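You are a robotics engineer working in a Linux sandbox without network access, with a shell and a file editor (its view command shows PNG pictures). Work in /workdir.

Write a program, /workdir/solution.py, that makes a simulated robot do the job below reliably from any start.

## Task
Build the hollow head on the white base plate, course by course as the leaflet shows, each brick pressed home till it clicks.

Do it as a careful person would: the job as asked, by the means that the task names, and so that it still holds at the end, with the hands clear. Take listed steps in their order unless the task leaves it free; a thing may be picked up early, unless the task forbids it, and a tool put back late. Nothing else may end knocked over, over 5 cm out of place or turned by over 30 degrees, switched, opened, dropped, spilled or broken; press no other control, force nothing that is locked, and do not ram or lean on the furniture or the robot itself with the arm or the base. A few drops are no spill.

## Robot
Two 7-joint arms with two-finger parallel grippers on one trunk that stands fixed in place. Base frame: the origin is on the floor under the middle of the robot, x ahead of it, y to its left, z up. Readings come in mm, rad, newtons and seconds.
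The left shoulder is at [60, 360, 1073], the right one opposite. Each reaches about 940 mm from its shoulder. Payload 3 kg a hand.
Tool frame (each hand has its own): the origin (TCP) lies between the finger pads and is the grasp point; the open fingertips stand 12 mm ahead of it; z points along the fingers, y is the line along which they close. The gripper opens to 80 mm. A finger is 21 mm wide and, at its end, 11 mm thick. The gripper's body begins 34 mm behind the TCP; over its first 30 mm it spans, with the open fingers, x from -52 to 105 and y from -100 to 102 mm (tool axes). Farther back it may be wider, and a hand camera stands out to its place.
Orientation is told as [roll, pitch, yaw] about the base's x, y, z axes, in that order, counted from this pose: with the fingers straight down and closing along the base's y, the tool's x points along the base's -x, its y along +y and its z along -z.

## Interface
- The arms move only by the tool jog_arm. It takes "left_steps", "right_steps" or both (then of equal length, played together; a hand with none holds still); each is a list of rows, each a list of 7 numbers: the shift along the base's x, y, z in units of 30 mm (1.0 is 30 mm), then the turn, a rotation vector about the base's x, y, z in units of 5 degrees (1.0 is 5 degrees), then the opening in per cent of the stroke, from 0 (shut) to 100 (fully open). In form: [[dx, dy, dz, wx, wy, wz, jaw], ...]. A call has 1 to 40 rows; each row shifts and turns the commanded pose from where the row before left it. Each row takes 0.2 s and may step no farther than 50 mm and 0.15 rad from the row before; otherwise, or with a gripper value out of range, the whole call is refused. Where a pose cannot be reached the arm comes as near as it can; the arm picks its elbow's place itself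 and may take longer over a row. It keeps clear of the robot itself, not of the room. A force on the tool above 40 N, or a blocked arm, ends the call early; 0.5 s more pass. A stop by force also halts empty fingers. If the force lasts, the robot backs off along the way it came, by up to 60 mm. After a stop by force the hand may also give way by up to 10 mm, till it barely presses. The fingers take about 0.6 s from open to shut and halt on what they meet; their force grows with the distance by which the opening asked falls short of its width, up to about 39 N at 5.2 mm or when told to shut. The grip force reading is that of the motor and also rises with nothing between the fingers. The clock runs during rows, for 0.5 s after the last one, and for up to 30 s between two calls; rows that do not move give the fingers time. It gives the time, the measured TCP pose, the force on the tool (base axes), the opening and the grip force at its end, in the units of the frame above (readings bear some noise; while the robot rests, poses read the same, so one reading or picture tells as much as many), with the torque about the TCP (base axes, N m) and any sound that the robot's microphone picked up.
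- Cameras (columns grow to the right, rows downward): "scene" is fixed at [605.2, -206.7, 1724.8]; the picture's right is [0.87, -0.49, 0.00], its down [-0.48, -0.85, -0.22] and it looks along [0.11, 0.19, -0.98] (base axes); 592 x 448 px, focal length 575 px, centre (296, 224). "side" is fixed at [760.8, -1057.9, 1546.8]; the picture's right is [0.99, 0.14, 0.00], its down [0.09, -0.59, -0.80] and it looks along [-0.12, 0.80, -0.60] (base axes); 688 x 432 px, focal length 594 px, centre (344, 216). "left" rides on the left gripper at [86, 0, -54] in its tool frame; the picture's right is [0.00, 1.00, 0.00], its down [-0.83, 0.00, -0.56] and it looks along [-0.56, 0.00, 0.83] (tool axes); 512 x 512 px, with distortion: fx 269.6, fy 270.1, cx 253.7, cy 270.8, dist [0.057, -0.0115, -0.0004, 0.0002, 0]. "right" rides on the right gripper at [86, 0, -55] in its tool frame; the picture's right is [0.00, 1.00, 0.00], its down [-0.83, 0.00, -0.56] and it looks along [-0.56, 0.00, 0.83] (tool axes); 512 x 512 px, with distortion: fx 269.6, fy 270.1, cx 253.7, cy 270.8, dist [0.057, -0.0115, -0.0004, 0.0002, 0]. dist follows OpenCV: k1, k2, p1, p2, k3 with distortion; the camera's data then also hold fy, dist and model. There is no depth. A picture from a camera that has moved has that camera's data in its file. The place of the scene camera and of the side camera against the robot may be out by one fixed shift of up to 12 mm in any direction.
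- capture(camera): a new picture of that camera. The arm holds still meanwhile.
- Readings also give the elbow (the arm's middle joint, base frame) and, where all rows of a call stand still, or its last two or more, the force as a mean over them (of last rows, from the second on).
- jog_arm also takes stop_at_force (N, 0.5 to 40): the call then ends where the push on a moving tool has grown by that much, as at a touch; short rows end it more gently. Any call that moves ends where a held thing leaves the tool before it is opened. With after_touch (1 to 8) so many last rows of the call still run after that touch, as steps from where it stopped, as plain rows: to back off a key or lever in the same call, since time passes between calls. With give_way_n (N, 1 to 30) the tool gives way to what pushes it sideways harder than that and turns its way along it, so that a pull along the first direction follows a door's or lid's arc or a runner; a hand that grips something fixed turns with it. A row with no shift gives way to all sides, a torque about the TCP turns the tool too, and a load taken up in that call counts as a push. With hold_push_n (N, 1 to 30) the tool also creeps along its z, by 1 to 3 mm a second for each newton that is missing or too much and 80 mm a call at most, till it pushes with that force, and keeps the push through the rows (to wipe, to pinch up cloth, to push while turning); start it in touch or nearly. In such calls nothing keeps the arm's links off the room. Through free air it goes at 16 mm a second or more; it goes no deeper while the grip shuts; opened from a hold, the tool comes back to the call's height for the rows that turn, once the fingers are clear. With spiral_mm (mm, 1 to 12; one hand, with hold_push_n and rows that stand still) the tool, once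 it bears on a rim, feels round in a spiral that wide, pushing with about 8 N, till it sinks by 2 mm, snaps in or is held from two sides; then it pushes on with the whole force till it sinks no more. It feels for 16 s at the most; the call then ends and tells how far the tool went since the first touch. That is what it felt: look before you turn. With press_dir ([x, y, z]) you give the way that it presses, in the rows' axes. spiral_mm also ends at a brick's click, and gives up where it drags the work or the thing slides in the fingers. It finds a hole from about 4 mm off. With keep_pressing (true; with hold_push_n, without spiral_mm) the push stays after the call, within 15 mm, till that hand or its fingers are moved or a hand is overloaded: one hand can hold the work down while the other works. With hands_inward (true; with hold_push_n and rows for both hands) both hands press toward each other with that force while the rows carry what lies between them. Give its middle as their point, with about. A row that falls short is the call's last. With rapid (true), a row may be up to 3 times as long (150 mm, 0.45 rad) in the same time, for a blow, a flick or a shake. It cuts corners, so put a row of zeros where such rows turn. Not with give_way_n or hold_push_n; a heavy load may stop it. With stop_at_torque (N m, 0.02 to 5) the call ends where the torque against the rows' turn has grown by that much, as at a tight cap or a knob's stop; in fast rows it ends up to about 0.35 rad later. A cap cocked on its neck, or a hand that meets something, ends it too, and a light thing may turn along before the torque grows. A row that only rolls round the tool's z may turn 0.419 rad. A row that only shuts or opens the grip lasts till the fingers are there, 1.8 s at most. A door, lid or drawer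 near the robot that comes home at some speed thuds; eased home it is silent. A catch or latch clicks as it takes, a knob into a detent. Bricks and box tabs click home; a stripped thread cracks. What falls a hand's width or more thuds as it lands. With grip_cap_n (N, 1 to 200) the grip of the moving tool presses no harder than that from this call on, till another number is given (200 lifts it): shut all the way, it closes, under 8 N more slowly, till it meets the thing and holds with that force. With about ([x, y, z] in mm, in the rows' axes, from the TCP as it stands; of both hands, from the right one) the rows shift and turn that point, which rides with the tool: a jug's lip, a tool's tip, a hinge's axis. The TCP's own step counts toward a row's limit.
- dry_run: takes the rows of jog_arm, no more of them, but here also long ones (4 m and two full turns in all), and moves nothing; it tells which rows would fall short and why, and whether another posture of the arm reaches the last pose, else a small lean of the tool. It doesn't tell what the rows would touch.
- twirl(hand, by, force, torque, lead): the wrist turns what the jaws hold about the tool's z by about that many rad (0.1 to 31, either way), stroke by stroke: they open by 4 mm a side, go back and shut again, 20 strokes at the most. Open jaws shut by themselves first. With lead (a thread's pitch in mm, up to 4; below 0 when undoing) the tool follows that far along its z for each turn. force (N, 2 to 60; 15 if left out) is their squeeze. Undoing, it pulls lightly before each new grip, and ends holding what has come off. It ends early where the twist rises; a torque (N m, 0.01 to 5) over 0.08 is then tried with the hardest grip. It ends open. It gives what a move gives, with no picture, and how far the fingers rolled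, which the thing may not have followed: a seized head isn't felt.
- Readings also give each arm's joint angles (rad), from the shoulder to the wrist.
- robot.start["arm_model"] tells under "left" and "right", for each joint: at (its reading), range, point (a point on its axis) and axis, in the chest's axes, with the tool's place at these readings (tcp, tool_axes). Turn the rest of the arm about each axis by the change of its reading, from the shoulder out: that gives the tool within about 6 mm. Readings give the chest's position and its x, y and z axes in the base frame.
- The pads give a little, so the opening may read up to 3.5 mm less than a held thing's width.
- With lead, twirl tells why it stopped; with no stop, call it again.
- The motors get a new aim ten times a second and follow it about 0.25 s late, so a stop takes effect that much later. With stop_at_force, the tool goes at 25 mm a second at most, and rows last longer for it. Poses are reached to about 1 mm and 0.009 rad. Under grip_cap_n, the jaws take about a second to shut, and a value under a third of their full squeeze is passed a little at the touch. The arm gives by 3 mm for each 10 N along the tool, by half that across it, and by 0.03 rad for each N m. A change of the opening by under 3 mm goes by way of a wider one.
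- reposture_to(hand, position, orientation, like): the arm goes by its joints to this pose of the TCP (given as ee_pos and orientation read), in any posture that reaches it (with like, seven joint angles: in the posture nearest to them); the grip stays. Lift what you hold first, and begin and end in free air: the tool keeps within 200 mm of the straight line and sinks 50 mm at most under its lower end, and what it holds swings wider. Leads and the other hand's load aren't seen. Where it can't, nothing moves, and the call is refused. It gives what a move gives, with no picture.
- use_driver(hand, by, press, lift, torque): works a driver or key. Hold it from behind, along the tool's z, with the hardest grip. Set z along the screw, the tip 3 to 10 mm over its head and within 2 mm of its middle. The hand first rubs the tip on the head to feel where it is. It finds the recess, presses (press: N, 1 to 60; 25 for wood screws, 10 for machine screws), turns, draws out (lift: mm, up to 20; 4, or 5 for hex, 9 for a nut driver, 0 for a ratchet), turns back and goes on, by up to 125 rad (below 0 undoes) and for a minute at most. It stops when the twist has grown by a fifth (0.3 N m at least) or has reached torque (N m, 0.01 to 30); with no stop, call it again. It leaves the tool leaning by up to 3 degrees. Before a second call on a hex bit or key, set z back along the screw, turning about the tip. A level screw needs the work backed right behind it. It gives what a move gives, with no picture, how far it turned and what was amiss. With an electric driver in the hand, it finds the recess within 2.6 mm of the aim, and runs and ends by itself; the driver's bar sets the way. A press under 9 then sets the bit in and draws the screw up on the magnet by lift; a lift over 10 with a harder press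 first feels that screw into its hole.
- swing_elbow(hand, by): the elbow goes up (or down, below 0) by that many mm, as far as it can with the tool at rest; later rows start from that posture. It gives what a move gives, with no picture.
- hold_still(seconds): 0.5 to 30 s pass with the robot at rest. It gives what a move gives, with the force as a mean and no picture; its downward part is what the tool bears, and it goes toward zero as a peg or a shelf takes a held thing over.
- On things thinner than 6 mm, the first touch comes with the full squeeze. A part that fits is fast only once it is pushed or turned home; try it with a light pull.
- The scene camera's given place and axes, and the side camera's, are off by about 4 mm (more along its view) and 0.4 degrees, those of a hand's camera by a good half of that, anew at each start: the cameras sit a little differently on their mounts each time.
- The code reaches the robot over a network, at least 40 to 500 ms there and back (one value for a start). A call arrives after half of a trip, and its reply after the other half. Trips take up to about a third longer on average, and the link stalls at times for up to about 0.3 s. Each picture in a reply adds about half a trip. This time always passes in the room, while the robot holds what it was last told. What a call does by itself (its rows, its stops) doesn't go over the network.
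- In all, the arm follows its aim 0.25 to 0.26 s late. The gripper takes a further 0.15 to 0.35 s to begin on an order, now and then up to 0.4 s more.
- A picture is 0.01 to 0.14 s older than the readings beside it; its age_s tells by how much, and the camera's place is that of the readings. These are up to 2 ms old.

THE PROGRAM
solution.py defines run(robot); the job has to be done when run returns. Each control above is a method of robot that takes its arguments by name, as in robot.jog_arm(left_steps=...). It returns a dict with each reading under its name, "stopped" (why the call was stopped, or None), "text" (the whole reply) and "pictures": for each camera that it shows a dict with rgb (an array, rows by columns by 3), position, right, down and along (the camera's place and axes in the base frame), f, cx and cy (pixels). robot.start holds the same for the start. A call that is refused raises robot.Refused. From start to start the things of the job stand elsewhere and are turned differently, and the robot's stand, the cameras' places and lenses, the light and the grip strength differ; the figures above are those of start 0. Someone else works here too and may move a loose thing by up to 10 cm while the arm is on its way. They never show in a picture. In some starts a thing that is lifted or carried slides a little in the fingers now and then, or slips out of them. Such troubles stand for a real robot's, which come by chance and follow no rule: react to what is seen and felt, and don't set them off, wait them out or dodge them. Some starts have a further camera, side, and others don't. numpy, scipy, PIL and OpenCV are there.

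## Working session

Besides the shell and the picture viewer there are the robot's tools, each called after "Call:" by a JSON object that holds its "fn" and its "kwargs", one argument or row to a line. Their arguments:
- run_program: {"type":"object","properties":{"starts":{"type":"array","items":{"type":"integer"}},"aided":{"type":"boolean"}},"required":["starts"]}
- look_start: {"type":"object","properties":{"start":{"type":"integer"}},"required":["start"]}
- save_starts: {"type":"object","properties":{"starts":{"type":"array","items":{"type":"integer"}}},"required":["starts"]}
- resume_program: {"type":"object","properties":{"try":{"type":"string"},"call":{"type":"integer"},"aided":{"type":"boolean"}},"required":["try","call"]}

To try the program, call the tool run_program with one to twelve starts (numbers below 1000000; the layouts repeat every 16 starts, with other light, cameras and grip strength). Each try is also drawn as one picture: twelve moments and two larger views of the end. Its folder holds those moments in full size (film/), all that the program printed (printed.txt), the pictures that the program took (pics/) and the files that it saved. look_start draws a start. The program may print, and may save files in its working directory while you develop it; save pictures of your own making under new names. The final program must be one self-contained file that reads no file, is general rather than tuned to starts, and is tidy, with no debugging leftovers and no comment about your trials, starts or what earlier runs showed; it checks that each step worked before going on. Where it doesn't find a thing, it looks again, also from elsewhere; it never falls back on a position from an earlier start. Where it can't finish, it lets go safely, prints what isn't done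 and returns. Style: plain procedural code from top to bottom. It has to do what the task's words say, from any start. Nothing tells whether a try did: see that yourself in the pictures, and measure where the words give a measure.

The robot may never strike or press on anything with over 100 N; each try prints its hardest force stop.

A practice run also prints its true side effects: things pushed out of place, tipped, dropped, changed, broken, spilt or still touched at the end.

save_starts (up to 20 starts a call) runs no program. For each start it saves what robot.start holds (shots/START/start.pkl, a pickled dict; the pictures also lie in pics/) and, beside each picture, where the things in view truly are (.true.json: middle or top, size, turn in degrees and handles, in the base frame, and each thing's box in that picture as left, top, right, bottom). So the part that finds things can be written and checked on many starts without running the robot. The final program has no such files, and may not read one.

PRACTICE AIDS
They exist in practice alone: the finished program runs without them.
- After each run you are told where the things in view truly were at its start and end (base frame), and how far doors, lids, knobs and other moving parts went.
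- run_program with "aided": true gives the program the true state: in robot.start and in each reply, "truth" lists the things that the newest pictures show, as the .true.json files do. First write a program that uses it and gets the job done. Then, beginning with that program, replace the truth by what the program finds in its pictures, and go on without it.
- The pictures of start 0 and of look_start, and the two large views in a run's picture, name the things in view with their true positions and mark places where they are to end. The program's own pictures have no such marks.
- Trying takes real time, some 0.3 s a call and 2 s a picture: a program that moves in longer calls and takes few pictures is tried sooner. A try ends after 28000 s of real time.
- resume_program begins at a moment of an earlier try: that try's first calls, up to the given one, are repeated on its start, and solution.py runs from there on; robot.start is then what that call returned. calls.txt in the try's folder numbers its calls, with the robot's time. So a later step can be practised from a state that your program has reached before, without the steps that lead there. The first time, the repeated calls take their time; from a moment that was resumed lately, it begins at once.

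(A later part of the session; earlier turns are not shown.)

```bash
cd /workdir/dev; cat p4_find.py
```

```text
# ---------------------------------------------------------------- finding things

def look(job, camera):
    view = make_view(job.robot.capture(camera=camera)["pictures"][camera])
    if camera in HANDS:
        place = tool(job, camera)
        view.fingers = [put(place, solid) for solid in finger_solids(job.reading[camera + "_opening"])]
        if camera == job.hand and job.mount is not None:
            view.camera, view.lens, view.doubt = place @ job.mount, job.lens, 0.0
    else:
        view.camera = pose(job.shifts.get(camera, (0, 0, 0))) @ view.camera
    return view


def overview(job):
    """The fixed cameras' pictures, with both arms out of their way."""
    for hand in HANDS:
        park(job, hand)
    return {camera: look(job, camera) for camera in ("scene", "side") if camera in job.robot.start["pictures"]}


def note_bricks(job, view):
    """Brings the list of loose bricks up to date with a picture, and with it the known part of the table."""
    solids = [plate_solid(job.plate), leaflet_solid(job.leaflet)] + built_solids(job.built, job.plate)
    seen = [brick for brick in search_bricks(view, job.table, solids) if apart(brick.pose, job.plate) < 600]
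    for old in list(job.loose):
        again = [brick for brick in seen
                 if brick.colour == old.colour and apart(brick.pose, old.pose) < 10 + 4 * max(old.grain, brick.grain)]
        grain = grain_at(view, old.pose)
        if again and grain > max(0.6 * old.grain, CLOSE_GRAIN):
            seen = [brick for brick in seen if brick is not again[0]]
        elif again or (grain < CLOSE_GRAIN and bare_share(view, put(old.pose, brick_points(old.length))) > 0.9):
            job.loose = [brick for brick in job.loose if brick is not old]
    job.loose += seen
    places = np.vstack([plate_solid(job.plate)[:, :2], *job.ground, *(brick.pose[:2, 3] for brick in seen)])
    job.ground = cv2.convexHull(places.astype(np.float32))[:, 0]


def note_room(job, views):
    """Finds the leaflet in the fixed cameras' pictures, once the plate has shown how far each of them is out."""
    for camera, view in views.items():
        plate = search_plate(view, [job.plate[2, 3]])
        if plate is not None and apart(plate, job.plate) < 35:
            job.shifts[camera] = job.plate[:3, 3] - plate[:3, 3]
            view.camera = pose(job.shifts[camera]) @ view.camera
    job.leaflet = search_leaflet(list(views.values()), job.plate)
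    if job.leaflet is None:
        raise Trouble("the leaflet was not found")
    print("leaflet", job.leaflet[:3, 3], np.degrees(yaw_of(job.leaflet)).round(1), job.shifts)  #DBG


def set_plate(job, plate):
    """Takes a new pose of the plate, which looks the same half a turn round."""
    if job.plate is not None and abs(wrapped(yaw_of(plate) - yaw_of(job.plate))) > np.pi / 2:
        plate = plate @ level(0, 0, 0, np.pi)
    job.plate, job.table = plate, plate[2, 3] - PLATE_THICK


def view_pose(job, ahead, height, yaw, tilt=0.0, aside=0.0):
    """A pose of the builder from which its camera sees the plate."""
    return level(*job.plate[:3, 3], yaw) @ pose(turn=(0, tilt, 0)) @ pose((ahead, aside, height))


def search_from(job, height, heights):
    """Looks for the plate with the builder's camera from well above where it was; gives the picture or None."""
    for turn in (0, 1.2, -1.2):
        place = view_pose(job, 10, height, bearing(job, job.hand, job.plate) + turn)
        if leeway(job, job.hand, place) > 0 and reach_with(job, job.hand, place):
            view = look(job, job.hand)
            plate = search_plate(view, heights)
            print("search plate", None if plate is None else (plate[:3, 3], np.degrees(yaw_of(plate))))  #DBG
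            if plate is not None:
                set_plate(job, plate)
                return view
    return None


def adjust_camera(job, shots, mount, lens):
    """Fits the camera's place on the hand, its lens and the plate's pose to all pictures of the plate so far."""
    slack = np.r_[[3] * 3, [0.008] * 3, 0.015, 3, 3, [30] * 3, 0.3, 0.3, 0.3]

    def unpack(change):
        return (mount @ twist(change[:6]), lens + np.r_[lens[:2] * change[6], change[7:9], np.zeros(5)],
                job.plate @ level(*change[9:13]))

    def misfit(change):
        new_mount, new_lens, plate = unpack(change)
        gaps = [((lens_map(new_lens, put(inv(place @ new_mount) @ plate, edges.points)) - edges.pixels)
                 * edges.across).sum(1) + np.where(edges.studs, *change[13:]) for place, edges in shots]
        return np.concatenate(gaps + [2 * change / slack])

    fit = least_squares(misfit, np.zeros(len(slack)), x_scale=slack)
    job.mount, job.lens, plate = unpack(fit.x)
    set_plate(job, plate)
    print("  adjust", fit.x[:3], fit.x[3:6] * 1e3, fit.x[6] * 100, fit.x[7:9], fit.x[13:], plate[:3, 3], np.degrees(yaw_of(plate)).round(2), fit.fun.std().round(3))  #DBG
    return fit.fun.std()


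def calibrate(job):
    """Looks at the plate from several sides with the builder's camera; tells whether the pictures agree."""
    job.mount = None
    view = search_from(job, 150, job.plate[2, 3] + np.arange(-30, 31, 5))
    if view is None:
        return False
    mount, lens = inv(tool(job, job.hand)) @ view.camera, view.lens
    shots, facing = [], bearing(job, job.hand, job.plate)
    for ahead, height, turn, tilt in ((30, 110, 0, 0), (20, 80, 0, -20), (50, 72, -40, 0), (0, 35, -80, 0), (20, 80, -80, 20),
                                      (20, 80, 0, 20), (0, 35, 20, 0), (50, 72, 80, 0), (20, 80, 80, -20)):
        place = view_pose(job, ahead, height, facing + np.radians(turn), np.radians(tilt))
        if leeway(job, job.hand, place) < 0 or not travel(job, job.hand, place):
            continue
        view = look(job, job.hand)
        edges = fit_plate(view, job.plate, np.array([5, 5, 5, 0.02, 0.02, 0.1]), solids=[leaflet_solid(job.leaflet)])
        if edges is None:
            continue
        shots.append((tool(job, job.hand), edges))
        if adjust_camera(job, shots, mount, lens) > 0.8:
            return False
    return len(shots) >= 4


def survey(job):
    """Finds the plate, the leaflet and the bricks, chooses the builder and calibrates its camera."""
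    for _ in range(3):
        job.shifts = {}
        views = overview(job)
        for view in itertools.chain(views.values(), (look(job, hand) for hand in HANDS)):
            plate = search_plate(view, job.shoulder["left"][2] - np.arange(180, 480, 25))
            if plate is not None:
                break
        else:
            continue
        set_plate(job, plate)
        job.hand = max(HANDS, key=lambda hand: min(seat_leeway(job, hand, plate), 60)
                       - norm(plate[:2, 3] - job.shoulder[hand][:2]) / 100)
        if search_from(job, 310, plate[2, 3] + np.arange(-60, 61, 10)) is None:
            continue
        note_room(job, views)
        if calibrate(job):
            job.shifts = {}
            views = overview(job)
            note_room(job, views)
            if job.plate[:3, 1] @ job.leaflet[:3, 1] < 0:
                job.plate = job.plate @ level(0, 0, 0, np.pi)
            for view in views.values():
                note_bricks(job, view)
            return
    raise Trouble("the base plate was not found")


def listed(job, part):
    """The loose bricks of a part's kind, those near the plate first."""
    bricks = [brick for brick in job.loose if (brick.colour, brick.length) == (part.colour, part.length)]
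    return sorted(bricks, key=lambda brick: apart(brick.pose, job.plate))


def inspect(job, brick, hand, above):
    """Looks at a listed brick from above it, from more sides if need be; gives it as it really lies, or None."""
    job.loose = [other for other in job.loose if other is not brick]
    for turn in (0, 1, -1):
        place = brick.pose @ level(0, 0, 0, turn) @ inv(brick.pose) @ above
        if turn == 0 or (leeway(job, hand, place) > 0 and travel(job, hand, place)):
            note_bricks(job, look(job, hand))
            for other in job.loose:
                if other.grain < CLOSE_GRAIN and apart(other.pose, brick.pose) < 20:
                    print("  seen", other.colour, other.length, other.pose[:2, 3], np.degrees(yaw_of(other.pose)).round(1), round(other.misfit, 2))  #DBG
                    return other
            print("   not there")  #DBG
    return None


def note_stray(job, kind, place, doubt):
    """Notes that a brick of some kind may lie anyhow, within so far from a place."""
    job.loose = [brick for brick in job.loose if brick is not kind]
    job.strays.append(SimpleNamespace(colour=kind.colour, length=kind.length, grain=CLOSE_GRAIN, doubt=doubt,
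                                      pose=level(*place[:2, 3], job.table)))


def look_round(job, spot):
    """Pictures of a spot from all round, low and steep ones, by the builder as far as it can."""
    views = []
    for hand, aheads in itertools.product(by_preference(job), ((-50, 50, -50), (30, 90, 30), (90, -50, 90))):
        job.opening[hand] = STROKE
        for count, turn in enumerate(WRIST_MIDDLE[hand] + np.linspace(-2.4, 2.4, 10)):
            place = level(*spot[:3, 3], bearing(job, hand, spot) + turn) @ pose((aheads[count % 3], 0, CRUISE + 5))
            eye = place @ pose((-86, 0, 0))
            if (len(views) < (10 if hand == job.hand else 5) and all(apart(eye, view.camera) > 40 for view in views)
                    and leeway(job, hand, place) > 0 and reach_with(job, hand, place)):
                views.append(look(job, hand))
                if hand == job.hand and apart(spot, job.plate) < 140:
                    refit_plate(job, views[-1])
                note_bricks(job, views[-1])
    return views


def locate(job, stray):
    """The pose of a stray brick, or None."""
    known = list(job.loose)
    views = look_round(job, stray.pose)
    job.loose = [brick for brick in job.loose if apart(brick.pose, stray.pose) > stray.doubt
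                 or any(apart(brick.pose, old.pose) < 12 for old in known)]
    solids = list(zip(job.built, built_solids(job.built, job.plate)))
    solids += [(brick, put(brick.pose, brick_corners(brick.length))) for brick in job.loose]
    alike = [solid for brick, solid in solids if brick.colour == stray.colour] + [leaflet_solid(job.leaflet)]
    unlike = [solid for brick, solid in solids if brick.colour != stray.colour]
    signs = [stray_signs(view, stray.colour, plate_solid(job.plate), alike, unlike) for view in views]
    STRAY(job, stray, views)  #DBG
    return fit_stray(views, signs, stray, lambda points: solid_gaps(job, points)) if views else None


def search(job, part):
    """Looks for a brick with the fixed cameras, then with the hands' at others of its colour and round the plate."""
    job.barred = []
    for view in overview(job).values():
        note_bricks(job, view)
    alike = sorted((brick for brick in job.loose if brick.colour == part.colour), key=lambda brick: -brick.grain)
    front = level(*job.plate[:3, 3], yaw_of(job.leaflet))
    spots = [(brick.pose, 100) for brick in alike]
    spots += [(front @ pose((x, y, 0)), 150)
              for x, y in ((0, 0), (-170, 0), (-320, 0), (-240, 140), (0, 130), (240, 140), (320, 0), (170, 0))]
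    for spot, height in spots:
        if listed(job, part):
            return
        for back, hand in itertools.product((0, 70, 140), by_preference(job)):
            place = level(*spot[:3, 3], bearing(job, hand, spot)) @ pose((-back, 0, height))
            if leeway(job, hand, place) > 0 and reach_with(job, hand, place):
                note_bricks(job, look(job, hand))
                break
    if not listed(job, part):
        note_stray(job, part, job.plate, 110)
        for brick in job.missing:
            if brick.colour == part.colour:
                note_stray(job, part, brick.pose, 20)
        job.missing = [brick for brick in job.missing if brick.colour != part.colour]


def by_preference(job):
    return sorted(HANDS, key=lambda hand: hand != job.hand)


def unfold(job, hand):
    """Takes an arm up, and by its joints into its plain posture, stretched toward the plate with the elbow on top."""
    here, way = tool(job, hand), bearing(job, hand, job.plate)
    stretch = np.clip(apart(here, pose(job.shoulder[hand])), 380, 600)
    if here[2, 3] < job.shoulder[hand][2]:
        up = level(*job.shoulder[hand], bearing(job, hand, here)) @ pose((stretch, 0, 40))
        travel(job, hand, level(*up[:3, 3], yaw_of(here)))
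    print("   unfold", job.reading[hand + "_joint angles"], tool(job, hand)[:3, 3])  #DBG
    if tool(job, hand)[2, 3] > job.table + LEAFLET_HIGH + 30:
        place = level(*job.shoulder[hand], way) @ pose((600, 0, 40))
        with contextlib.suppress(job.robot.Refused):
            job.reading = job.robot.reposture_to(
                hand=hand, position=place[:3, 3].tolist(), orientation=[0, 0, float(way)],
                like=[float(-way if hand == "left" else way), 0.15, 0, 1.75, 0, 1.25, 0])
        job.aim[hand] = tool(job, hand)
        print("    now", job.reading[hand + "_joint angles"], tool(job, hand)[:3, 3])  #DBG


def reach_with(job, hand, goal):
    """Travels with one hand, once the other is out of the way; tells whether it arrived.

    Only in its plain posture does an arm get past the other's base. A goal that it misses even so is barred.
    """
    other = HANDS[1 - HANDS.index(hand)]
    park(job, other)
    _, lean, swing, *_ = job.reading[hand + "_joint angles"]
    if apart(goal, pose(job.shoulder[other])) < 450 and (lean < 0.1 or abs(swing) > 0.7):
        unfold(job, hand)
    for attempt in range(2):
        if attempt:
            unfold(job, hand)
        if travel(job, hand, goal):
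            return True
        if job.reading["stopped"]:
            return False
    job.barred.append((hand, goal))
    return False
```

```bash
cd /workdir/dev; cat p5_build.py; cat p9_dev.py; cat mk.py
```

```text
# ---------------------------------------------------------------- taking bricks

def build_grips(job, part, along, height):
    """The grips, with the fingers straight down and across the brick, from which a part can be set."""
    return [SimpleNamespace(hand=job.hand, width=2 * PITCH, least=13, spare=6, flip=0,
                            pose=level(0, 0, 0, turn) @ pose((along, 0, height)))
            for turn in np.arange(0, 6, np.pi / 2 if part.length == 2 else np.pi)]


def carry_grips(job, brick):
    """All grips that will do to carry a brick elsewhere, the surest first.

    For a toppled brick those come first from which a flip of the wrist sets it upright.
    """
    points, grips = put(brick.pose, brick_points(brick.length)), []
    leans = [(tilt, 0) for tilt in (0, 12, -12, 22, 30, 37)]
    leans += [(-12, 49), (0, 37), (37, -49), (25, -37)] if brick.pose[2, 2] < 0.8 else []
    for across in np.vstack([brick.pose[:3, :3].T, -brick.pose[:3, :3].T]):
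        if abs(across[2]) > 0.6:
            continue
        frame = level(*points.mean(0)[:2], 0, np.arctan2(-across[0], across[1]))
        x, y, z = put(inv(frame), points).T
        for hand, (tilt, flip), skew, out, side, depth in itertools.product(
                HANDS, leans, (0, 18, -18), (0, 8, x.max() - 5, x.max() + 1), (1, -1), (8.3, 5.5)):
            lean, askew = np.radians((tilt, skew))
            place = (frame @ level(side * out, 0, z[abs(x - side * out) < 7].max() - depth, askew)
                     @ pose((0, 0, FINGERTIP * np.cos(lean) + 10.5 * abs(np.sin(lean))), (0, lean, 0)))
            upright = (pose(turn=np.radians(flip) * place[:3, 1]) @ brick.pose)[2, 2]
            cost = (abs(tilt) + abs(flip) + 2 * abs(skew) + 28 * (out / x.max()) ** 2 - 8 * depth + y.max() / 2
                    + 20 * (hand != job.hand) - 300 * min(upright, 0.65))
            grips.append((cost, SimpleNamespace(hand=hand, width=2 * y.max() + 22 * abs(np.sin(askew)), least=7, spare=0,
                                                flip=np.radians(flip), pose=inv(brick.pose) @ place)))
    return [grip for _, grip in sorted(grips, key=lambda pair: pair[0])]


def choose_grip(job, brick, grips):
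    """The first grip for which there is reach and room, with the opening to go down with, or None."""
    for grip in grips:
        place = brick.pose @ grip.pose
        if any(hand == grip.hand and apart(other, place) < 30 and norm(step_between(other, place)[3:]) < 0.8
               for hand, other in job.barred):
            continue
        if min(leeway(job, grip.hand, raised(place, by)) for by in (0, CRUISE - LOW_GRIP)) > grip.spare:
            for play in (18, 12, 7):
                if finger_room(job, place, grip.width + play, brick) > (2.5 if play > 7 else 1):
                    return grip, grip.width + play
    return None


def holds(job, hand):
    return job.opening[hand] == 0 and job.reading[hand + "_opening"] > 6


def footing(place, brick, flip):
    """The level frame on which a brick held from a pose stands when the wrist has flipped, in the hand's frame."""
    flipped = place @ pose(turn=(0, flip, 0))
    lying = flipped @ inv(place) @ brick.pose
    points = put(lying, brick_points(brick.length))
    lowest = min(points[:, 2].min(), put(flipped, grid((-10.5, 10.5), [0], [-FINGERTIP]))[:, 2].min() - 2)
    return inv(flipped) @ level(*points.mean(0)[:2], lowest, np.arctan2(lying[1, 0], lying[0, 0]))


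def grab(job, brick, grips):
    """Grips a brick whose pose is known and takes it off the list; tells whether a hand holds it."""
    choice = choose_grip(job, brick, grips)
    if choice is None:
        return False
    grip, opening = choice
    hand, place = grip.hand, brick.pose @ grip.pose
    job.opening[hand] = opening
    if reach_with(job, hand, raised(place, CRUISE - LOW_GRIP)) and feel_to(job, hand, place):
        settle(job, hand, place, 1.0)
        if grip.least < set_jaws(job, hand, 0) < grip.width + 3:
            job.loose, job.barred = [other for other in job.loose if other is not brick], []
            job.load = SimpleNamespace(hand=hand, brick=brick, pose=footing(tool(job, hand), brick, grip.flip), source=place)
            print("  gripped", hand, opening, job.reading[hand + "_opening"], job.reading[hand + "_grip_force"], job.load.pose[:3, 3], grip.flip)  #DBG
            return True
        print("  missed", job.reading[hand + "_opening"])  #DBG
        set_jaws(job, hand, opening)
    else:
        job.barred.append((hand, place))
    lift(job, hand)
    note_stray(job, brick, brick.pose, 30)
    return False


def pick(job, brick, grips):
    """Looks at a listed brick from close by and grips it; tells whether a hand holds it."""
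    grips = sorted(grips, key=lambda grip: grip.spare and abs(wrapped(
        yaw_of(brick.pose @ grip.pose) - bearing(job, grip.hand, brick.pose))))
    grip, opening = choose_grip(job, brick, grips)
    job.opening[grip.hand] = opening
    above = raised(brick.pose @ grip.pose, CRUISE - LOW_GRIP)
    if not reach_with(job, grip.hand, above):
        return False
    seen = inspect(job, brick, grip.hand, above)
    if seen is None:
        job.missing.append(brick)
    if seen is None or (seen.colour, seen.length) != (brick.colour, brick.length):
        return False
    period = np.pi / 2 if seen.length == 2 else np.pi
    seen.pose = level(*seen.pose[:3, 3], yaw_of(brick.pose) + wrapped(yaw_of(seen.pose) - yaw_of(brick.pose), period))
    return grab(job, seen, grips)


def on_table(job, point):
    """Whether a point lies between the places where the bricks and the plate lay."""
    return cv2.pointPolygonTest(job.ground, tuple(point[:2]), True) > 10


def free_spots(job, near):
    """Places on the table between the bricks and the plate, the roomy and near ones first."""
    low, high = job.ground.min(0), job.ground.max(0)
    spots = grid(np.arange(low[0], high[0], 12), np.arange(low[1], high[1], 12), [job.table])
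    spots = spots[[on_table(job, spot) for spot in spots]]
    room = thing_gaps(job, spots)
    costs = norm(spots - near, axis=1) + 12 * (55 - room).clip(0)
    return [spots[index] for index in np.argsort(costs) if room[index] > 30]


def resting_places(job):
    """Poses of the hand from which the held brick can be let go on the table and be taken by the builder."""
    hand, brick, held = job.load.hand, job.load.brick, job.load.pose
    here, opening = tool(job, hand), job.reading[hand + "_opening"] + 12
    facing = yaw_of(here) - yaw_of(inv(held)) - bearing(job, hand, here)
    grips = [build_grips(job, brick, along, LOW_GRIP) for along in (-8, 0, 8)]
    for spot, turn in itertools.product(free_spots(job, (here @ held)[:3, 3]), (0, 0.7, -0.7, 1.4, -1.4)):
        laid = SimpleNamespace(pose=level(*spot, bearing(job, hand, pose(spot)) + facing + turn))
        place, over = laid.pose @ inv(held), level(*spot + (0, 0, LOW_GRIP), bearing(job, job.hand, laid.pose))
        if (all(leeway(job, hand, raised(place, by)) > 5 and leeway(job, job.hand, raised(over, by)) > 20
                for by in (0, CRUISE - LOW_GRIP))
                and finger_room(job, place, opening, None) > 1 and all(choose_grip(job, laid, some) for some in grips)):
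            yield place
    yield job.load.source


def held_solid(job):
    return put(tool(job, job.load.hand) @ job.load.pose, brick_corners(job.load.brick.length))


def put_down(job):
    """Lays the held brick on bare wood where the builder can take it, and goes elsewhere if something is in the way."""
    hand, brick, blocked = job.load.hand, job.load.brick, []
    opening = max(job.reading[hand + "_opening"] + 12, 26)
    for place in resting_places(job) if holds(job, hand) else ():
        last = place is job.load.source or len(blocked) > 7
        if any(apart(place, other) < 40 for other in blocked) and not last:
            continue
        print("  put down at", place[:3, 3])  #DBG
        if reach_with(job, hand, raised(place, CRUISE - LOW_GRIP)) and holds(job, hand):
            patch = put(place @ job.load.pose, grid(np.arange(-26, 27, 4), np.arange(-22, 23, 4), [0]))
            if last or len(blocked) > 4 or bare_share(look(job, hand), patch, [held_solid(job)]) > 0.96:
                feel_to(job, hand, raised(place, 0.3))
        if last or tool(job, hand)[2, 3] - place[2, 3] < 7 or not holds(job, hand):
            break
        blocked.append(place)
    if holds(job, hand):
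        rest = tool(job, hand) @ job.load.pose
        brick.pose = level(*rest[:2, 3], job.table, yaw_of(rest))
        job.loose.append(brick)
    else:
        print("  lost it", tool(job, hand)[:3, 3])  #DBG
        note_stray(job, brick, tool(job, hand), 80)
    set_jaws(job, hand, opening)
    job.load = None
    lift(job, hand)


def rescue(job, stray):
    """Looks for a brick that has fallen or that lies awkwardly, and lays it on a free spot."""
    stray.pose = locate(job, stray)
    if stray.pose is not None and grab(job, stray, carry_grips(job, stray)):
        put_down(job)


def take(job, part, along, height):
    """Gets a brick for a part into the builder's fingers, by way of a free spot if need be."""
    grips, searches = build_grips(job, part, along, height), 0
    for _ in range(20):
        bricks = listed(job, part)
        ready = next((brick for brick in bricks if choose_grip(job, brick, grips)), None)
        if job.strays:
            rescue(job, job.strays.pop())
        elif ready:
            if pick(job, ready, grips):
                return
        elif bricks:
            other_grips = carry_grips(job, bricks[0])
            if choose_grip(job, bricks[0], other_grips) is None:
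                print("  no grip for", bricks[0].pose[:2, 3])  #DBG
                job.loose = [other for other in job.loose if other is not bricks[0]]
            elif pick(job, bricks[0], other_grips):
                put_down(job)
        elif searches < 3:
            print("  sweep")  #DBG
            search(job, part)
            searches += 1
        else:
            break
    raise Trouble(f"no {part.colour} 2 x {part.length} brick could be taken")


# ---------------------------------------------------------------- setting bricks

def neighbour_sides(job, part):
    """For each brick of its course that a part touches, the direction away from it in the plate's frame."""
    def half(other):
        return abs(seat_of(other)[:2, :2]) @ brick_half(other.length)

    sides = []
    for other in job.built:
        offset = (seat_of(part) - seat_of(other))[:2, 3]
        gaps = abs(offset) - half(part) - half(other)
        if other.course == part.course and gaps.max() < 1:
            sides.append(np.sign(offset) * (gaps > 0))
    return sides


def refit_plate(job, view):
    """Brings the plate's pose up to date with a picture of the builder's; gives the pose as seen, or None."""
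    solids = [leaflet_solid(job.leaflet)] + ([held_solid(job)] if job.load else [])
    for widest in (14, 6):
        edges = fit_plate(view, job.plate, np.array([5, 5, 1, 0.01, 0.01, 0.05]), job.built, solids, widest)
        if edges is not None:
            job.plate = level(*edges.pose[:2, 3], job.plate[2, 3], yaw_of(edges.pose))
            return edges.pose
    return None


def sight(job, part, attempt):
    """Finds the plate anew and measures the held brick; tells whether it still lies as it was gripped.

    Where it seems to have shifted, two pictures with different things behind it have to agree.
    """
    hand, shifts = job.hand, []
    for ahead, aside in np.roll(((50, 0), (30, 35), (30, -35), (0, 0), (60, 30), (10, -20)), -attempt, 0):
        yaw = yaw_of(job.plate @ seat_of(part) @ inv(job.load.pose))
        place = view_pose(job, ahead, CRUISE - PLATE_THICK, yaw, aside=aside)
        there = holds(job, hand) and leeway(job, hand, place) > 0 and reach_with(job, hand, place)
        if not there or not holds(job, hand):
            continue
        view = look(job, hand)
        if refit_plate(job, view) is None:
            find_plate_again(job)
            continue
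        shift = near_end(view, tool(job, hand) @ job.load.pose, part.length)
        print("  plate", job.plate[:2, 3], np.degrees(yaw_of(job.plate)).round(2), "end", shift)  #DBG
        if abs(shift) < 1 or any(abs(shift - other) < 0.3 for other in shifts):
            job.load.pose = job.load.pose @ pose((shift + job.bias[0], 0, 0))
            return abs(shift) < 2 and leeway(job, hand, job.plate @ seat_of(part) @ inv(job.load.pose)) > -4
        shifts.append(shift)
        if len(shifts) == 3:
            break
    return False


def seat_offset(job, part):
    """The held brick's shift and turn from its seat, as a new picture shows them, or None."""
    plate = refit_plate(job, look(job, job.hand))
    if plate is None or not holds(job, job.hand):
        return None
    off = step_between(plate @ seat_of(part), tool(job, job.hand) @ job.load.pose)
    print("    off", off[:3] @ tool(job, job.hand)[:3, :3], off[3:] * 1e3, force(job, job.hand), job.plate[:2, 3])  #DBG
    return off


def touch_beside(job, part, away, height):
    """Rests the held brick on studs beside its seat, which shows how high it lies in the fingers.

    Gives its offset from the seat, or None where it comes to rest at another height.
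    """
    hand = job.hand
    goal = pose(away + (0, 0, height)) @ job.plate @ seat_of(part) @ inv(job.load.pose)
    if not travel(job, hand, raised(goal, job.table + CRUISE - goal[2, 3])) or not feel_to(job, hand, raised(goal, 2.5)):
        return None
    settle(job, hand, raised(goal, 2), 0.9)
    for count in range(7):
        jog(job, hand, [np.array([0, 0, -0.5 if count else -1.5, 0, 0, 0])] * 2, 3)
        if force(job, hand)[2] > 1.2:
            break
    off = seat_offset(job, part)
    if off is None or off[2] > height + 1.3:
        return None
    if norm(off[:2]) < (1 if height == STUD else 2):
        return off
    if off[2] < height - 1.3 or force(job, hand)[2] < 0.8:
        return None
    ray = job.mount[:3, 3] - put(job.load.pose, (-brick_half(part.length)[0], 0, 0))
    cure = np.array([ray[0] / ray[2], 0, 1]) * (height - off[2])
    job.load.pose = pose(cure) @ job.load.pose
    off[:3] += tool(job, hand)[:3, :3] @ cure
    return off


def seek(job, part, off, height, sinks):
    """Lifts the held brick and lands it again round its seat, till it sinks under a height; gives its offset or None.

    The arm moves in steps coarser than the play of the studs, so this takes a few landings.
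    A brick that keeps its place on the plate through three of them has caught on the studs too.
    """
    hand, aim, trail = job.hand, None, []
    for along, across in SEEK:
        push = np.array([0, 0, GIVE * max(force(job, hand)[2], 0)])
        new_aim = tool(job, hand)[:3, :3] @ (along, across, 0) + (0, 0, height - 1.5)
        shift = new_aim - (off[:3] - push if aim is None else 0.4 * aim + 0.6 * (off[:3] - push))
        hop, aim = 1.6 + push[2], new_aim
        up, over = np.array([0, 0, 1, 0, 0, 0]), np.r_[shift[:2], 0, -0.6 * off[3:]]
        if not jog(job, hand, [hop * up, 0 * up, over, 0 * up] + [(shift[2] - hop) / 2 * up] * 2, 3):
            return None
        off = seat_offset(job, part)
        if off is None or off[2] < height - sinks:
            return off
        trail.append(off[:2])
        if height == STUD and len(trail) > 2 and np.ptp(trail[-3:], axis=0).max() < 0.1 and norm(off[:2]) < 0.8:
            print("    caught")  #DBG
            return off
    return None


def over_seat(job, part, height):
    """The builder's pose at a height over a part's seat, turned as it is now."""
    return level(*(job.plate @ seat_of(part))[:3, 3] + (0, 0, height), yaw_of(tool(job, job.hand)))


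def press_on_top(job, part):
    """Presses a brick that lies loose on its place with the shut fingertips; tells whether it clicked."""
    hand, top = job.hand, COURSE + STUD + FINGERTIP
    follow(job, hand, way_between(job, hand, tool(job, hand), over_seat(job, part, top + 8), 10), 1)
    set_jaws(job, hand, 0)
    refit_plate(job, look(job, hand))
    job.goal = over_seat(job, part, top)  #DBG
    settle(job, hand, over_seat(job, part, top + 2.5), 0.7)
    return press(job, hand, 36)


def straddle(job, part, height):
    """Opens the fingers over a seat and lowers them on both sides of it."""
    hand = job.hand
    feel_to(job, hand, raised(tool(job, hand), 6))
    set_jaws(job, hand, 26)
    refit_plate(job, look(job, hand))
    feel_to(job, hand, over_seat(job, part, height))


def set_between(job, part):
    """Feeds a brick, held by its top, into the gap between two others, lines it up with them and presses it home."""
    hand = job.hand
    off = touch_beside(job, part, 3.5 * job.plate[:3, 0], COURSE + STUD)
    off = None if off is None else seek(job, part, off, COURSE, 0.7)
    if off is None:
        return False
    feel_to(job, hand, raised(tool(job, hand), 4.5 - off[2]))
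    seat_offset(job, part)  #DBG
    job.load = None
    set_jaws(job, hand, 26)
    for _ in range(3):
        straddle(job, part, HIGH_GRIP - 1)
        set_jaws(job, hand, 14.5)
        set_jaws(job, hand, 24)
        if press_on_top(job, part):
            return True
    raise Trouble("the brick between the eyes did not click")


def set_on_studs(job, part, away):
    """Sets the held brick on its studs and presses it home; tells whether it clicked.

    Where it slides in the fingers first, the fingertips press it from above. If that fails too, it is gripped again.
    It is pressed even where it was not seen to sink, since it might else lift the plate on its studs.
    """
    hand = job.hand
    off = touch_beside(job, part, 2.6 * job.plate[:3, :2] @ np.sign(away), STUD)
    if off is None:
        return False
    off = seek(job, part, off, STUD, 0.2)
    job.goal = job.plate @ seat_of(part) @ inv(job.load.pose)  #DBG
    place = tool(job, hand)
    clicked = holds(job, hand) and press(job, hand, 36)
    if off is None and not clicked:
        return False
    set_jaws(job, hand, 22)
    if clicked or press_on_top(job, part):
        job.bias -= 0 if off is None else 0.4 * off[:3] @ place[:3, :2]
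        print("  clicked; bias", job.bias)  #DBG
        job.load = None
        return True
    print("  regrip")  #DBG
    feel_to(job, hand, raised(tool(job, hand), 6))
    set_jaws(job, hand, 22)
    feel_to(job, hand, place)
    set_jaws(job, hand, 0)
    return False


def find_plate_again(job):
    """Finds the plate from well above, once it has been moved."""
    for height in (190, 310):
        if search_from(job, height, [job.plate[2, 3]]) is not None:
            return
    raise Trouble("the base plate is gone")


def make_room(job):
    """Where the builder cannot get at all seats, drags the plate the shortest way to a place where it can."""
    if seat_leeway(job, job.hand, job.plate) > 0:
        return
    steps = np.arange(-120, 121, 12)
    grab = job.plate @ seat_of(job.built[-1]) @ pose((0, 0, COURSE)) if job.built else job.plate
    for shift in sorted(grid(steps, steps, [0]), key=norm)[1:]:
        if not on_table(job, job.plate[:3, 3] + shift) or seat_leeway(job, job.hand, pose(shift) @ job.plate) < 12:
            continue
        for hand, turn in itertools.product(by_preference(job), (0, 0.6, -0.6, 1.2, -1.2)):
            start = level(*grab[:3, 3] + (0, 0, STUD + FINGERTIP), bearing(job, hand, grab) + turn)
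            if min(leeway(job, hand, pose(by) @ start) for by in ((0, 0, 0), (0, 0, 50), shift)) < 0:
                continue
            print("  make room", shift, hand, turn)  #DBG
            job.opening[hand] = 0
            if reach_with(job, hand, raised(start, 30)) and feel_to(job, hand, raised(start, 2)):
                follow(job, hand, way_between(job, hand, tool(job, hand), raised(start, -3), 2), 2)
                print("  pressing", force(job, hand))  #DBG
                jog(job, hand, [np.r_[shift, 0, 0, 0] / 20] * 20)
            lift(job, hand)
            job.opening[hand] = 30
            job.plate = pose(shift) @ job.plate
            return find_plate_again(job)


def build(job, part):
    """Takes a brick for a part of the plan and sets it, with new tries where that fails."""
    hand, sides = job.hand, neighbour_sides(job, part)
    away = sum(sides) if sides else np.array([part.x, part.y])
    for _ in range(6):
        make_room(job)
        turn = max((0, np.pi), key=lambda turn: -abs(wrapped(yaw_of(job.plate @ seat_of(part)) + turn - bearing(job, hand, job.plate)))
                   + min(leeway(job, hand, job.plate @ seat_of(part) @ level(0, 0, LOW_GRIP, turn)), 0))
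        take(job, part, part.grip * np.cos(turn), LOW_GRIP if away.any() else HIGH_GRIP)
        held = job.load.pose
        job.load.pose = pose((held[0, 3], job.bias[1], held[2, 3]), (0, turn_of(held @ level(0, 0, 0, -yaw_of(held)))[1], 0))
        seat = SimpleNamespace(**{**vars(part), "way": part.way + np.degrees(turn)})
        for attempt in range(2):
            if not sight(job, seat, attempt):
                break
            done = set_on_studs(job, seat, away) if away.any() else set_between(job, seat)
            lift(job, hand)
            if done:
                job.built.append(part)
                return
        put_down(job)
    raise Trouble(f"a {part.colour} 2 x {part.length} brick would not click")


def run(robot):
    chest = pose(robot.start["chest position"])
    chest[:3, :3] = np.transpose(robot.start["chest axes"])
    job = SimpleNamespace(
        robot=robot, reading=robot.start, clicks=0, opening=dict.fromkeys(HANDS, STROKE),
        shoulder={hand: put(chest, robot.start["arm_model"][hand]["point"][1]) for hand in HANDS},
        hand=None, mount=None, lens=None, shifts={}, plate=None, table=0.0, leaflet=None, ground=[],
        loose=[], missing=[], strays=[], barred=[], built=[], load=None, bias=np.zeros(2))
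    job.aim = {hand: tool(job, hand) for hand in HANDS}
    DEV(job)  #DBG
    try:
        survey(job) if not job.built and job.mount is None else None
        for part in PLAN[len(job.built):]:
            MARK(job, part)  #DBG
            build(job, part)
    except (Trouble, robot.Refused) as trouble:
        print(f"Stopped: {trouble}.")
    try:
        if job.load:
            put_down(job)
        for hand in HANDS:
            park(job, hand)
    except (Trouble, robot.Refused) as trouble:
        print(f"While clearing away: {trouble}.")
    MARK(job, None)  #DBG
    for part in PLAN[len(job.built):]:
        print(f"Not done: step {part.step}, {part.colour} 2 x {part.length} brick.")
    print(f"{len(job.built)} of {len(PLAN)} bricks are pressed home.")


import pickle, builtins, time, re, random as _random
np.set_printoptions(linewidth=220, suppress=True, precision=2)
_lines = []
_out = open("dbg.txt", "w")


def print(*a):
    builtins.print(*a, file=_out, flush=True)
    if str(a[0]).startswith(("Stopped", "While", "==S")) or "pressed home" in str(a[0]):
        builtins.print(*a)


class Counter:
    def __init__(self, robot):
        self._r, self.n = robot, 0

    def __getattr__(self, name):
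        f = getattr(self._r, name)
        if name in ("start", "Refused"):
            return f

        def call(*a, **k):
            self.n += 1
            if self.n - _last[0] > 420:
                _last[0] = self.n
                raise Trouble("dev: too many calls for one part")
            if name == "jog_arm" and _armed and _job[0].load and holds(_job[0], _job[0].load.hand):
                key = _job[0].load.hand + "_steps"
                rows = k.get(key, [])
                if _armed[0] < len(rows):
                    at = _armed.pop()
                    k[key] = rows[:at] + [row[:6] + [50] for row in (rows + [[0] * 7] * 3)[at:at + 3]]
                    f(**k)
                    r = dict(f(**{key: [[0] * 6 + [50]] * 2}))
                    r = dict(f(**{key: [[0] * 7] * 4}))
                    r["stopped"] = "dev drop"
                    return r
                _armed[0] -= len(rows)
            r = f(*a, **k)
            if name == "capture" and "truth" in r:
                _truth[0] = r["truth"]
                _truths[self.n] = r["truth"]
            if name == "capture":
                _shots.append((self.n, k["camera"], {a: b for a, b in _job[0].reading.items() if a != "pictures"}, _job[0].mount, _job[0].lens))
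                print("  picture", self.n, k["camera"])
            return r
        return call


_shots, _job, _last = [], [], [0]


LEFT, _armed, _truth, _truths, _dropped = [], [], [[]], {}, set()
_sight = sight


def sight(job, part, attempt):
    _armed.clear()
    if DROP and len(job.built) not in _dropped and len(job.built) >= DROP[1]:
        _dropped.add(len(job.built))
        if _random.random() < DROP[0]:
            _armed.append(_random.randint(DROP[2], DROP[3]))
    return _sight(job, part, attempt)


def STRAY(job, stray, views):
    ns = [s[0] for s in _shots[-len(views):]]
    T = {(t["name"], tuple(t["centre"])): t for n in ns for t in _truths.get(n, [])}
    T = [t for t in T.values() if "brick" in t["name"] and stray.colour in t["name"] and norm(t["centre"][:2] - stray.pose[:2, 3]) < stray.doubt + 30
         and all(norm(t["centre"] - put(job.plate @ seat_of(p), (0, 0, 5.6))) > 2.5 for p in job.built)]
    print("  stray", job.robot.n, stray.colour, stray.length, stray.pose[:2, 3], "views", ns, "truth", [(t["centre"], t["size"][0], t["yaw"], t["tilt"]) for t in T])
    pickle.dump(({k: v for k, v in vars(job).items() if k not in ("robot", "reading")}, stray, ns, T), open(f"stray{job.robot.n}.pkl", "wb"))
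    pickle.dump(_shots, open("shots.pkl", "wb"))


def DEV(job):
    _job.append(job)
    job.robot = Counter(job.robot)
    if RESUME:
        for k, v in pickle.loads(bytes.fromhex(RESUME)).items():
            setattr(job, k, v)
        job.aim = {hand: tool(job, hand) for hand in HANDS}


def MARK(job, part):
    if part is None:
        print("left", len(LEFT), np.percentile(norm(np.array(LEFT)[:, :3], axis=1), [50, 90, 99]), np.mean(LEFT, 0)[:3])
        return pickle.dump(_shots, open("shots.pkl", "wb"))
    _last[0] = job.robot.n
    print("== part", len(job.built), part.colour, part.length, "call", job.robot.n, "t", job.reading["t"], "loose", len(job.loose), time.strftime("%H:%M:%S"))
    pickle.dump({k: v for k, v in vars(job).items() if k not in ("robot", "reading")}, open(f"state{len(job.built)}.pkl", "wb"))
    pickle.dump(_shots, open("shots.pkl", "wb"))
    if len(job.built) >= LIMIT:
        raise Trouble("limit")
import sys,re
# mk.py final | dev [limit] [state.pkl]
src=''.join(open(f'/workdir/dev/{p}.py').read() for p in('p1_head','p2_vision','p3_motion','p4_find','p5_build'))
if sys.argv[1]=='final':
    src=''.join(l for l in src.splitlines(True) if '#DBG' not in l)
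else:
    src+=open('/workdir/dev/p9_dev.py').read()
    src+=f"\n\nLIMIT = {sys.argv[2] if len(sys.argv)>2 else 99}\nRESUME = {open(sys.argv[3],'rb').read().hex() if len(sys.argv)>3 else ''!r}\n"
import os
if sys.argv[1]!='final': src+=f"DROP = {os.environ.get('DROP','None')}\n"+open(os.environ.get('EXTRA','/dev/null')).read()
compile(src,'solution.py','exec')
open('/workdir/solution.py','w').write(src);print(len(src.splitlines()),'lines')
```

```bash
cd /workdir; ls; ls runs 2>/dev/null | tail -30; cat dev/ev.sh; cat dev/lib.py; cat dev/show.py
```

```text
dev
pics
runs
shots
solution.py
start0
view
023_start26
023_start27
023_start34
023_start45
024_start45
025_start45
027_start100
027_start101
027_start102
027_start103
027_start104
027_start105
027_start106
027_start107
027_start108
027_start109
027_start113
027_start114
028_start104
028_start105
028_start107
028_start109
028_start110
028_start111
028_start112
028_start115
028_start120
028_start123
028_start125
028_start141
#!/bin/bash
# ev.sh RUN : incidents per try
for r in /workdir/runs/$(printf %03d ${1%%_*})_start$( [[ $1 == *_* ]] && echo ${1##*_} || echo '*'); do echo "$(basename $r): $(grep -E "^== part|^   ! st|^   ! re|lost|missed|not there|no way|no grip|sweep|put down|make room|Stopped|While|regrip|unfold|caught|pressed home|thud" $r/dbg.txt | sed -E 's/== part ([0-9]+).*/[\1]/; s/.*limit at 40.*click/F40c/; s/.*limit at 40.*/F40/; s/.*! stopped.*as was asked.*/touch/; s/ *put down.*/put/; s/ *short.*/short/; s/ *not there/gone/; s/.*the held thing left.*/SLIP/; s/ *unfold.*/U/; s/.*! reach.*meet the other.*/Rother/; s/.*! reach.*body.*/Rbody/; s/.*! reach.*/R/; s/ *lost it.*/lost/; s/ *caught/caught/' | tr '\n' ' ' | sed -E 's/(\[[0-9]+\] )+(\[[0-9]+\] )/\2/g' | cut -c1-500)"; done
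import pickle,sys,json,glob,re
for _p in ('p1_head','p2_vision','p3_motion','p4_find','p5_build'): exec(open(f'/workdir/dev/{_p}.py').read())
np.set_printoptions(linewidth=200,suppress=True,precision=2)
def rundir(n):
    a,_,b=str(n).partition('_');return glob.glob(f'/workdir/runs/{int(a):03d}_start{b or "*"}')[0]
def files(run):
    F=sorted([f for f in glob.glob(f'{run}/pics/*.png') if not f.split('/')[-1].startswith('000')],key=lambda f:int(f.split('/')[-1].split('_')[0]))
    N=[int(m) for m in re.findall(r'picture (\d+)',open(f'{run}/dbg.txt').read())]
    return dict(zip(N[::-1],F[::-1])) if len(F)>len(N) else dict(zip(N,F))
def picture(f):
    p=json.load(open(f[:-4]+'.json'));p['rgb']=cv2.imread(f)[...,::-1];return p
def shot(run,n):
    for k,c,r,m,l in pickle.load(open(f'{run}/shots.pkl','rb')):
        if k==n:
            v=make_view(picture(files(run)[n]));H=None
            if c in HANDS:
                H=tool(SimpleNamespace(reading=r),c);v.fingers=[put(H,s) for s in finger_solids(r[c+'_opening'])]
                if m is not None and c==pickle.load(open(f'{run}/state0.pkl','rb'))['hand']: v.camera,v.lens=H@m,l
            return v,H,r
exec(open('/workdir/dev/lib.py').read())
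# show.py run n n n ... [crop=x0,y0,w]
run=rundir(sys.argv[1]);F=files(run);crop=[a for a in sys.argv if a.startswith('crop=')];I=[]
for a in sys.argv[2:]:
    if a.isdigit():
        i=cv2.imread(F[int(a)])
        if crop: x,y,w=map(int,crop[0][5:].split(','));i=i[y:y+w,x:x+w]
        i=cv2.resize(i,(512,512),interpolation=cv2.INTER_CUBIC);cv2.putText(i,a,(5,25),0,.8,(0,0,255),2);I.append(i)
        if 'blue' in sys.argv: I.append(cv2.cvtColor(np.clip(i[...,0]*2.,0,255).astype('u1'),cv2.COLOR_GRAY2BGR))
c=min(len(I),4 if len(I) in(4,7,8) or len(I)>9 else 3)
I+=[I[0]*0]*(-len(I)%c)
cv2.imwrite('/workdir/view/a.png',np.vstack([np.hstack(I[k:k+c]) for k in range(0,len(I),c)]))
```

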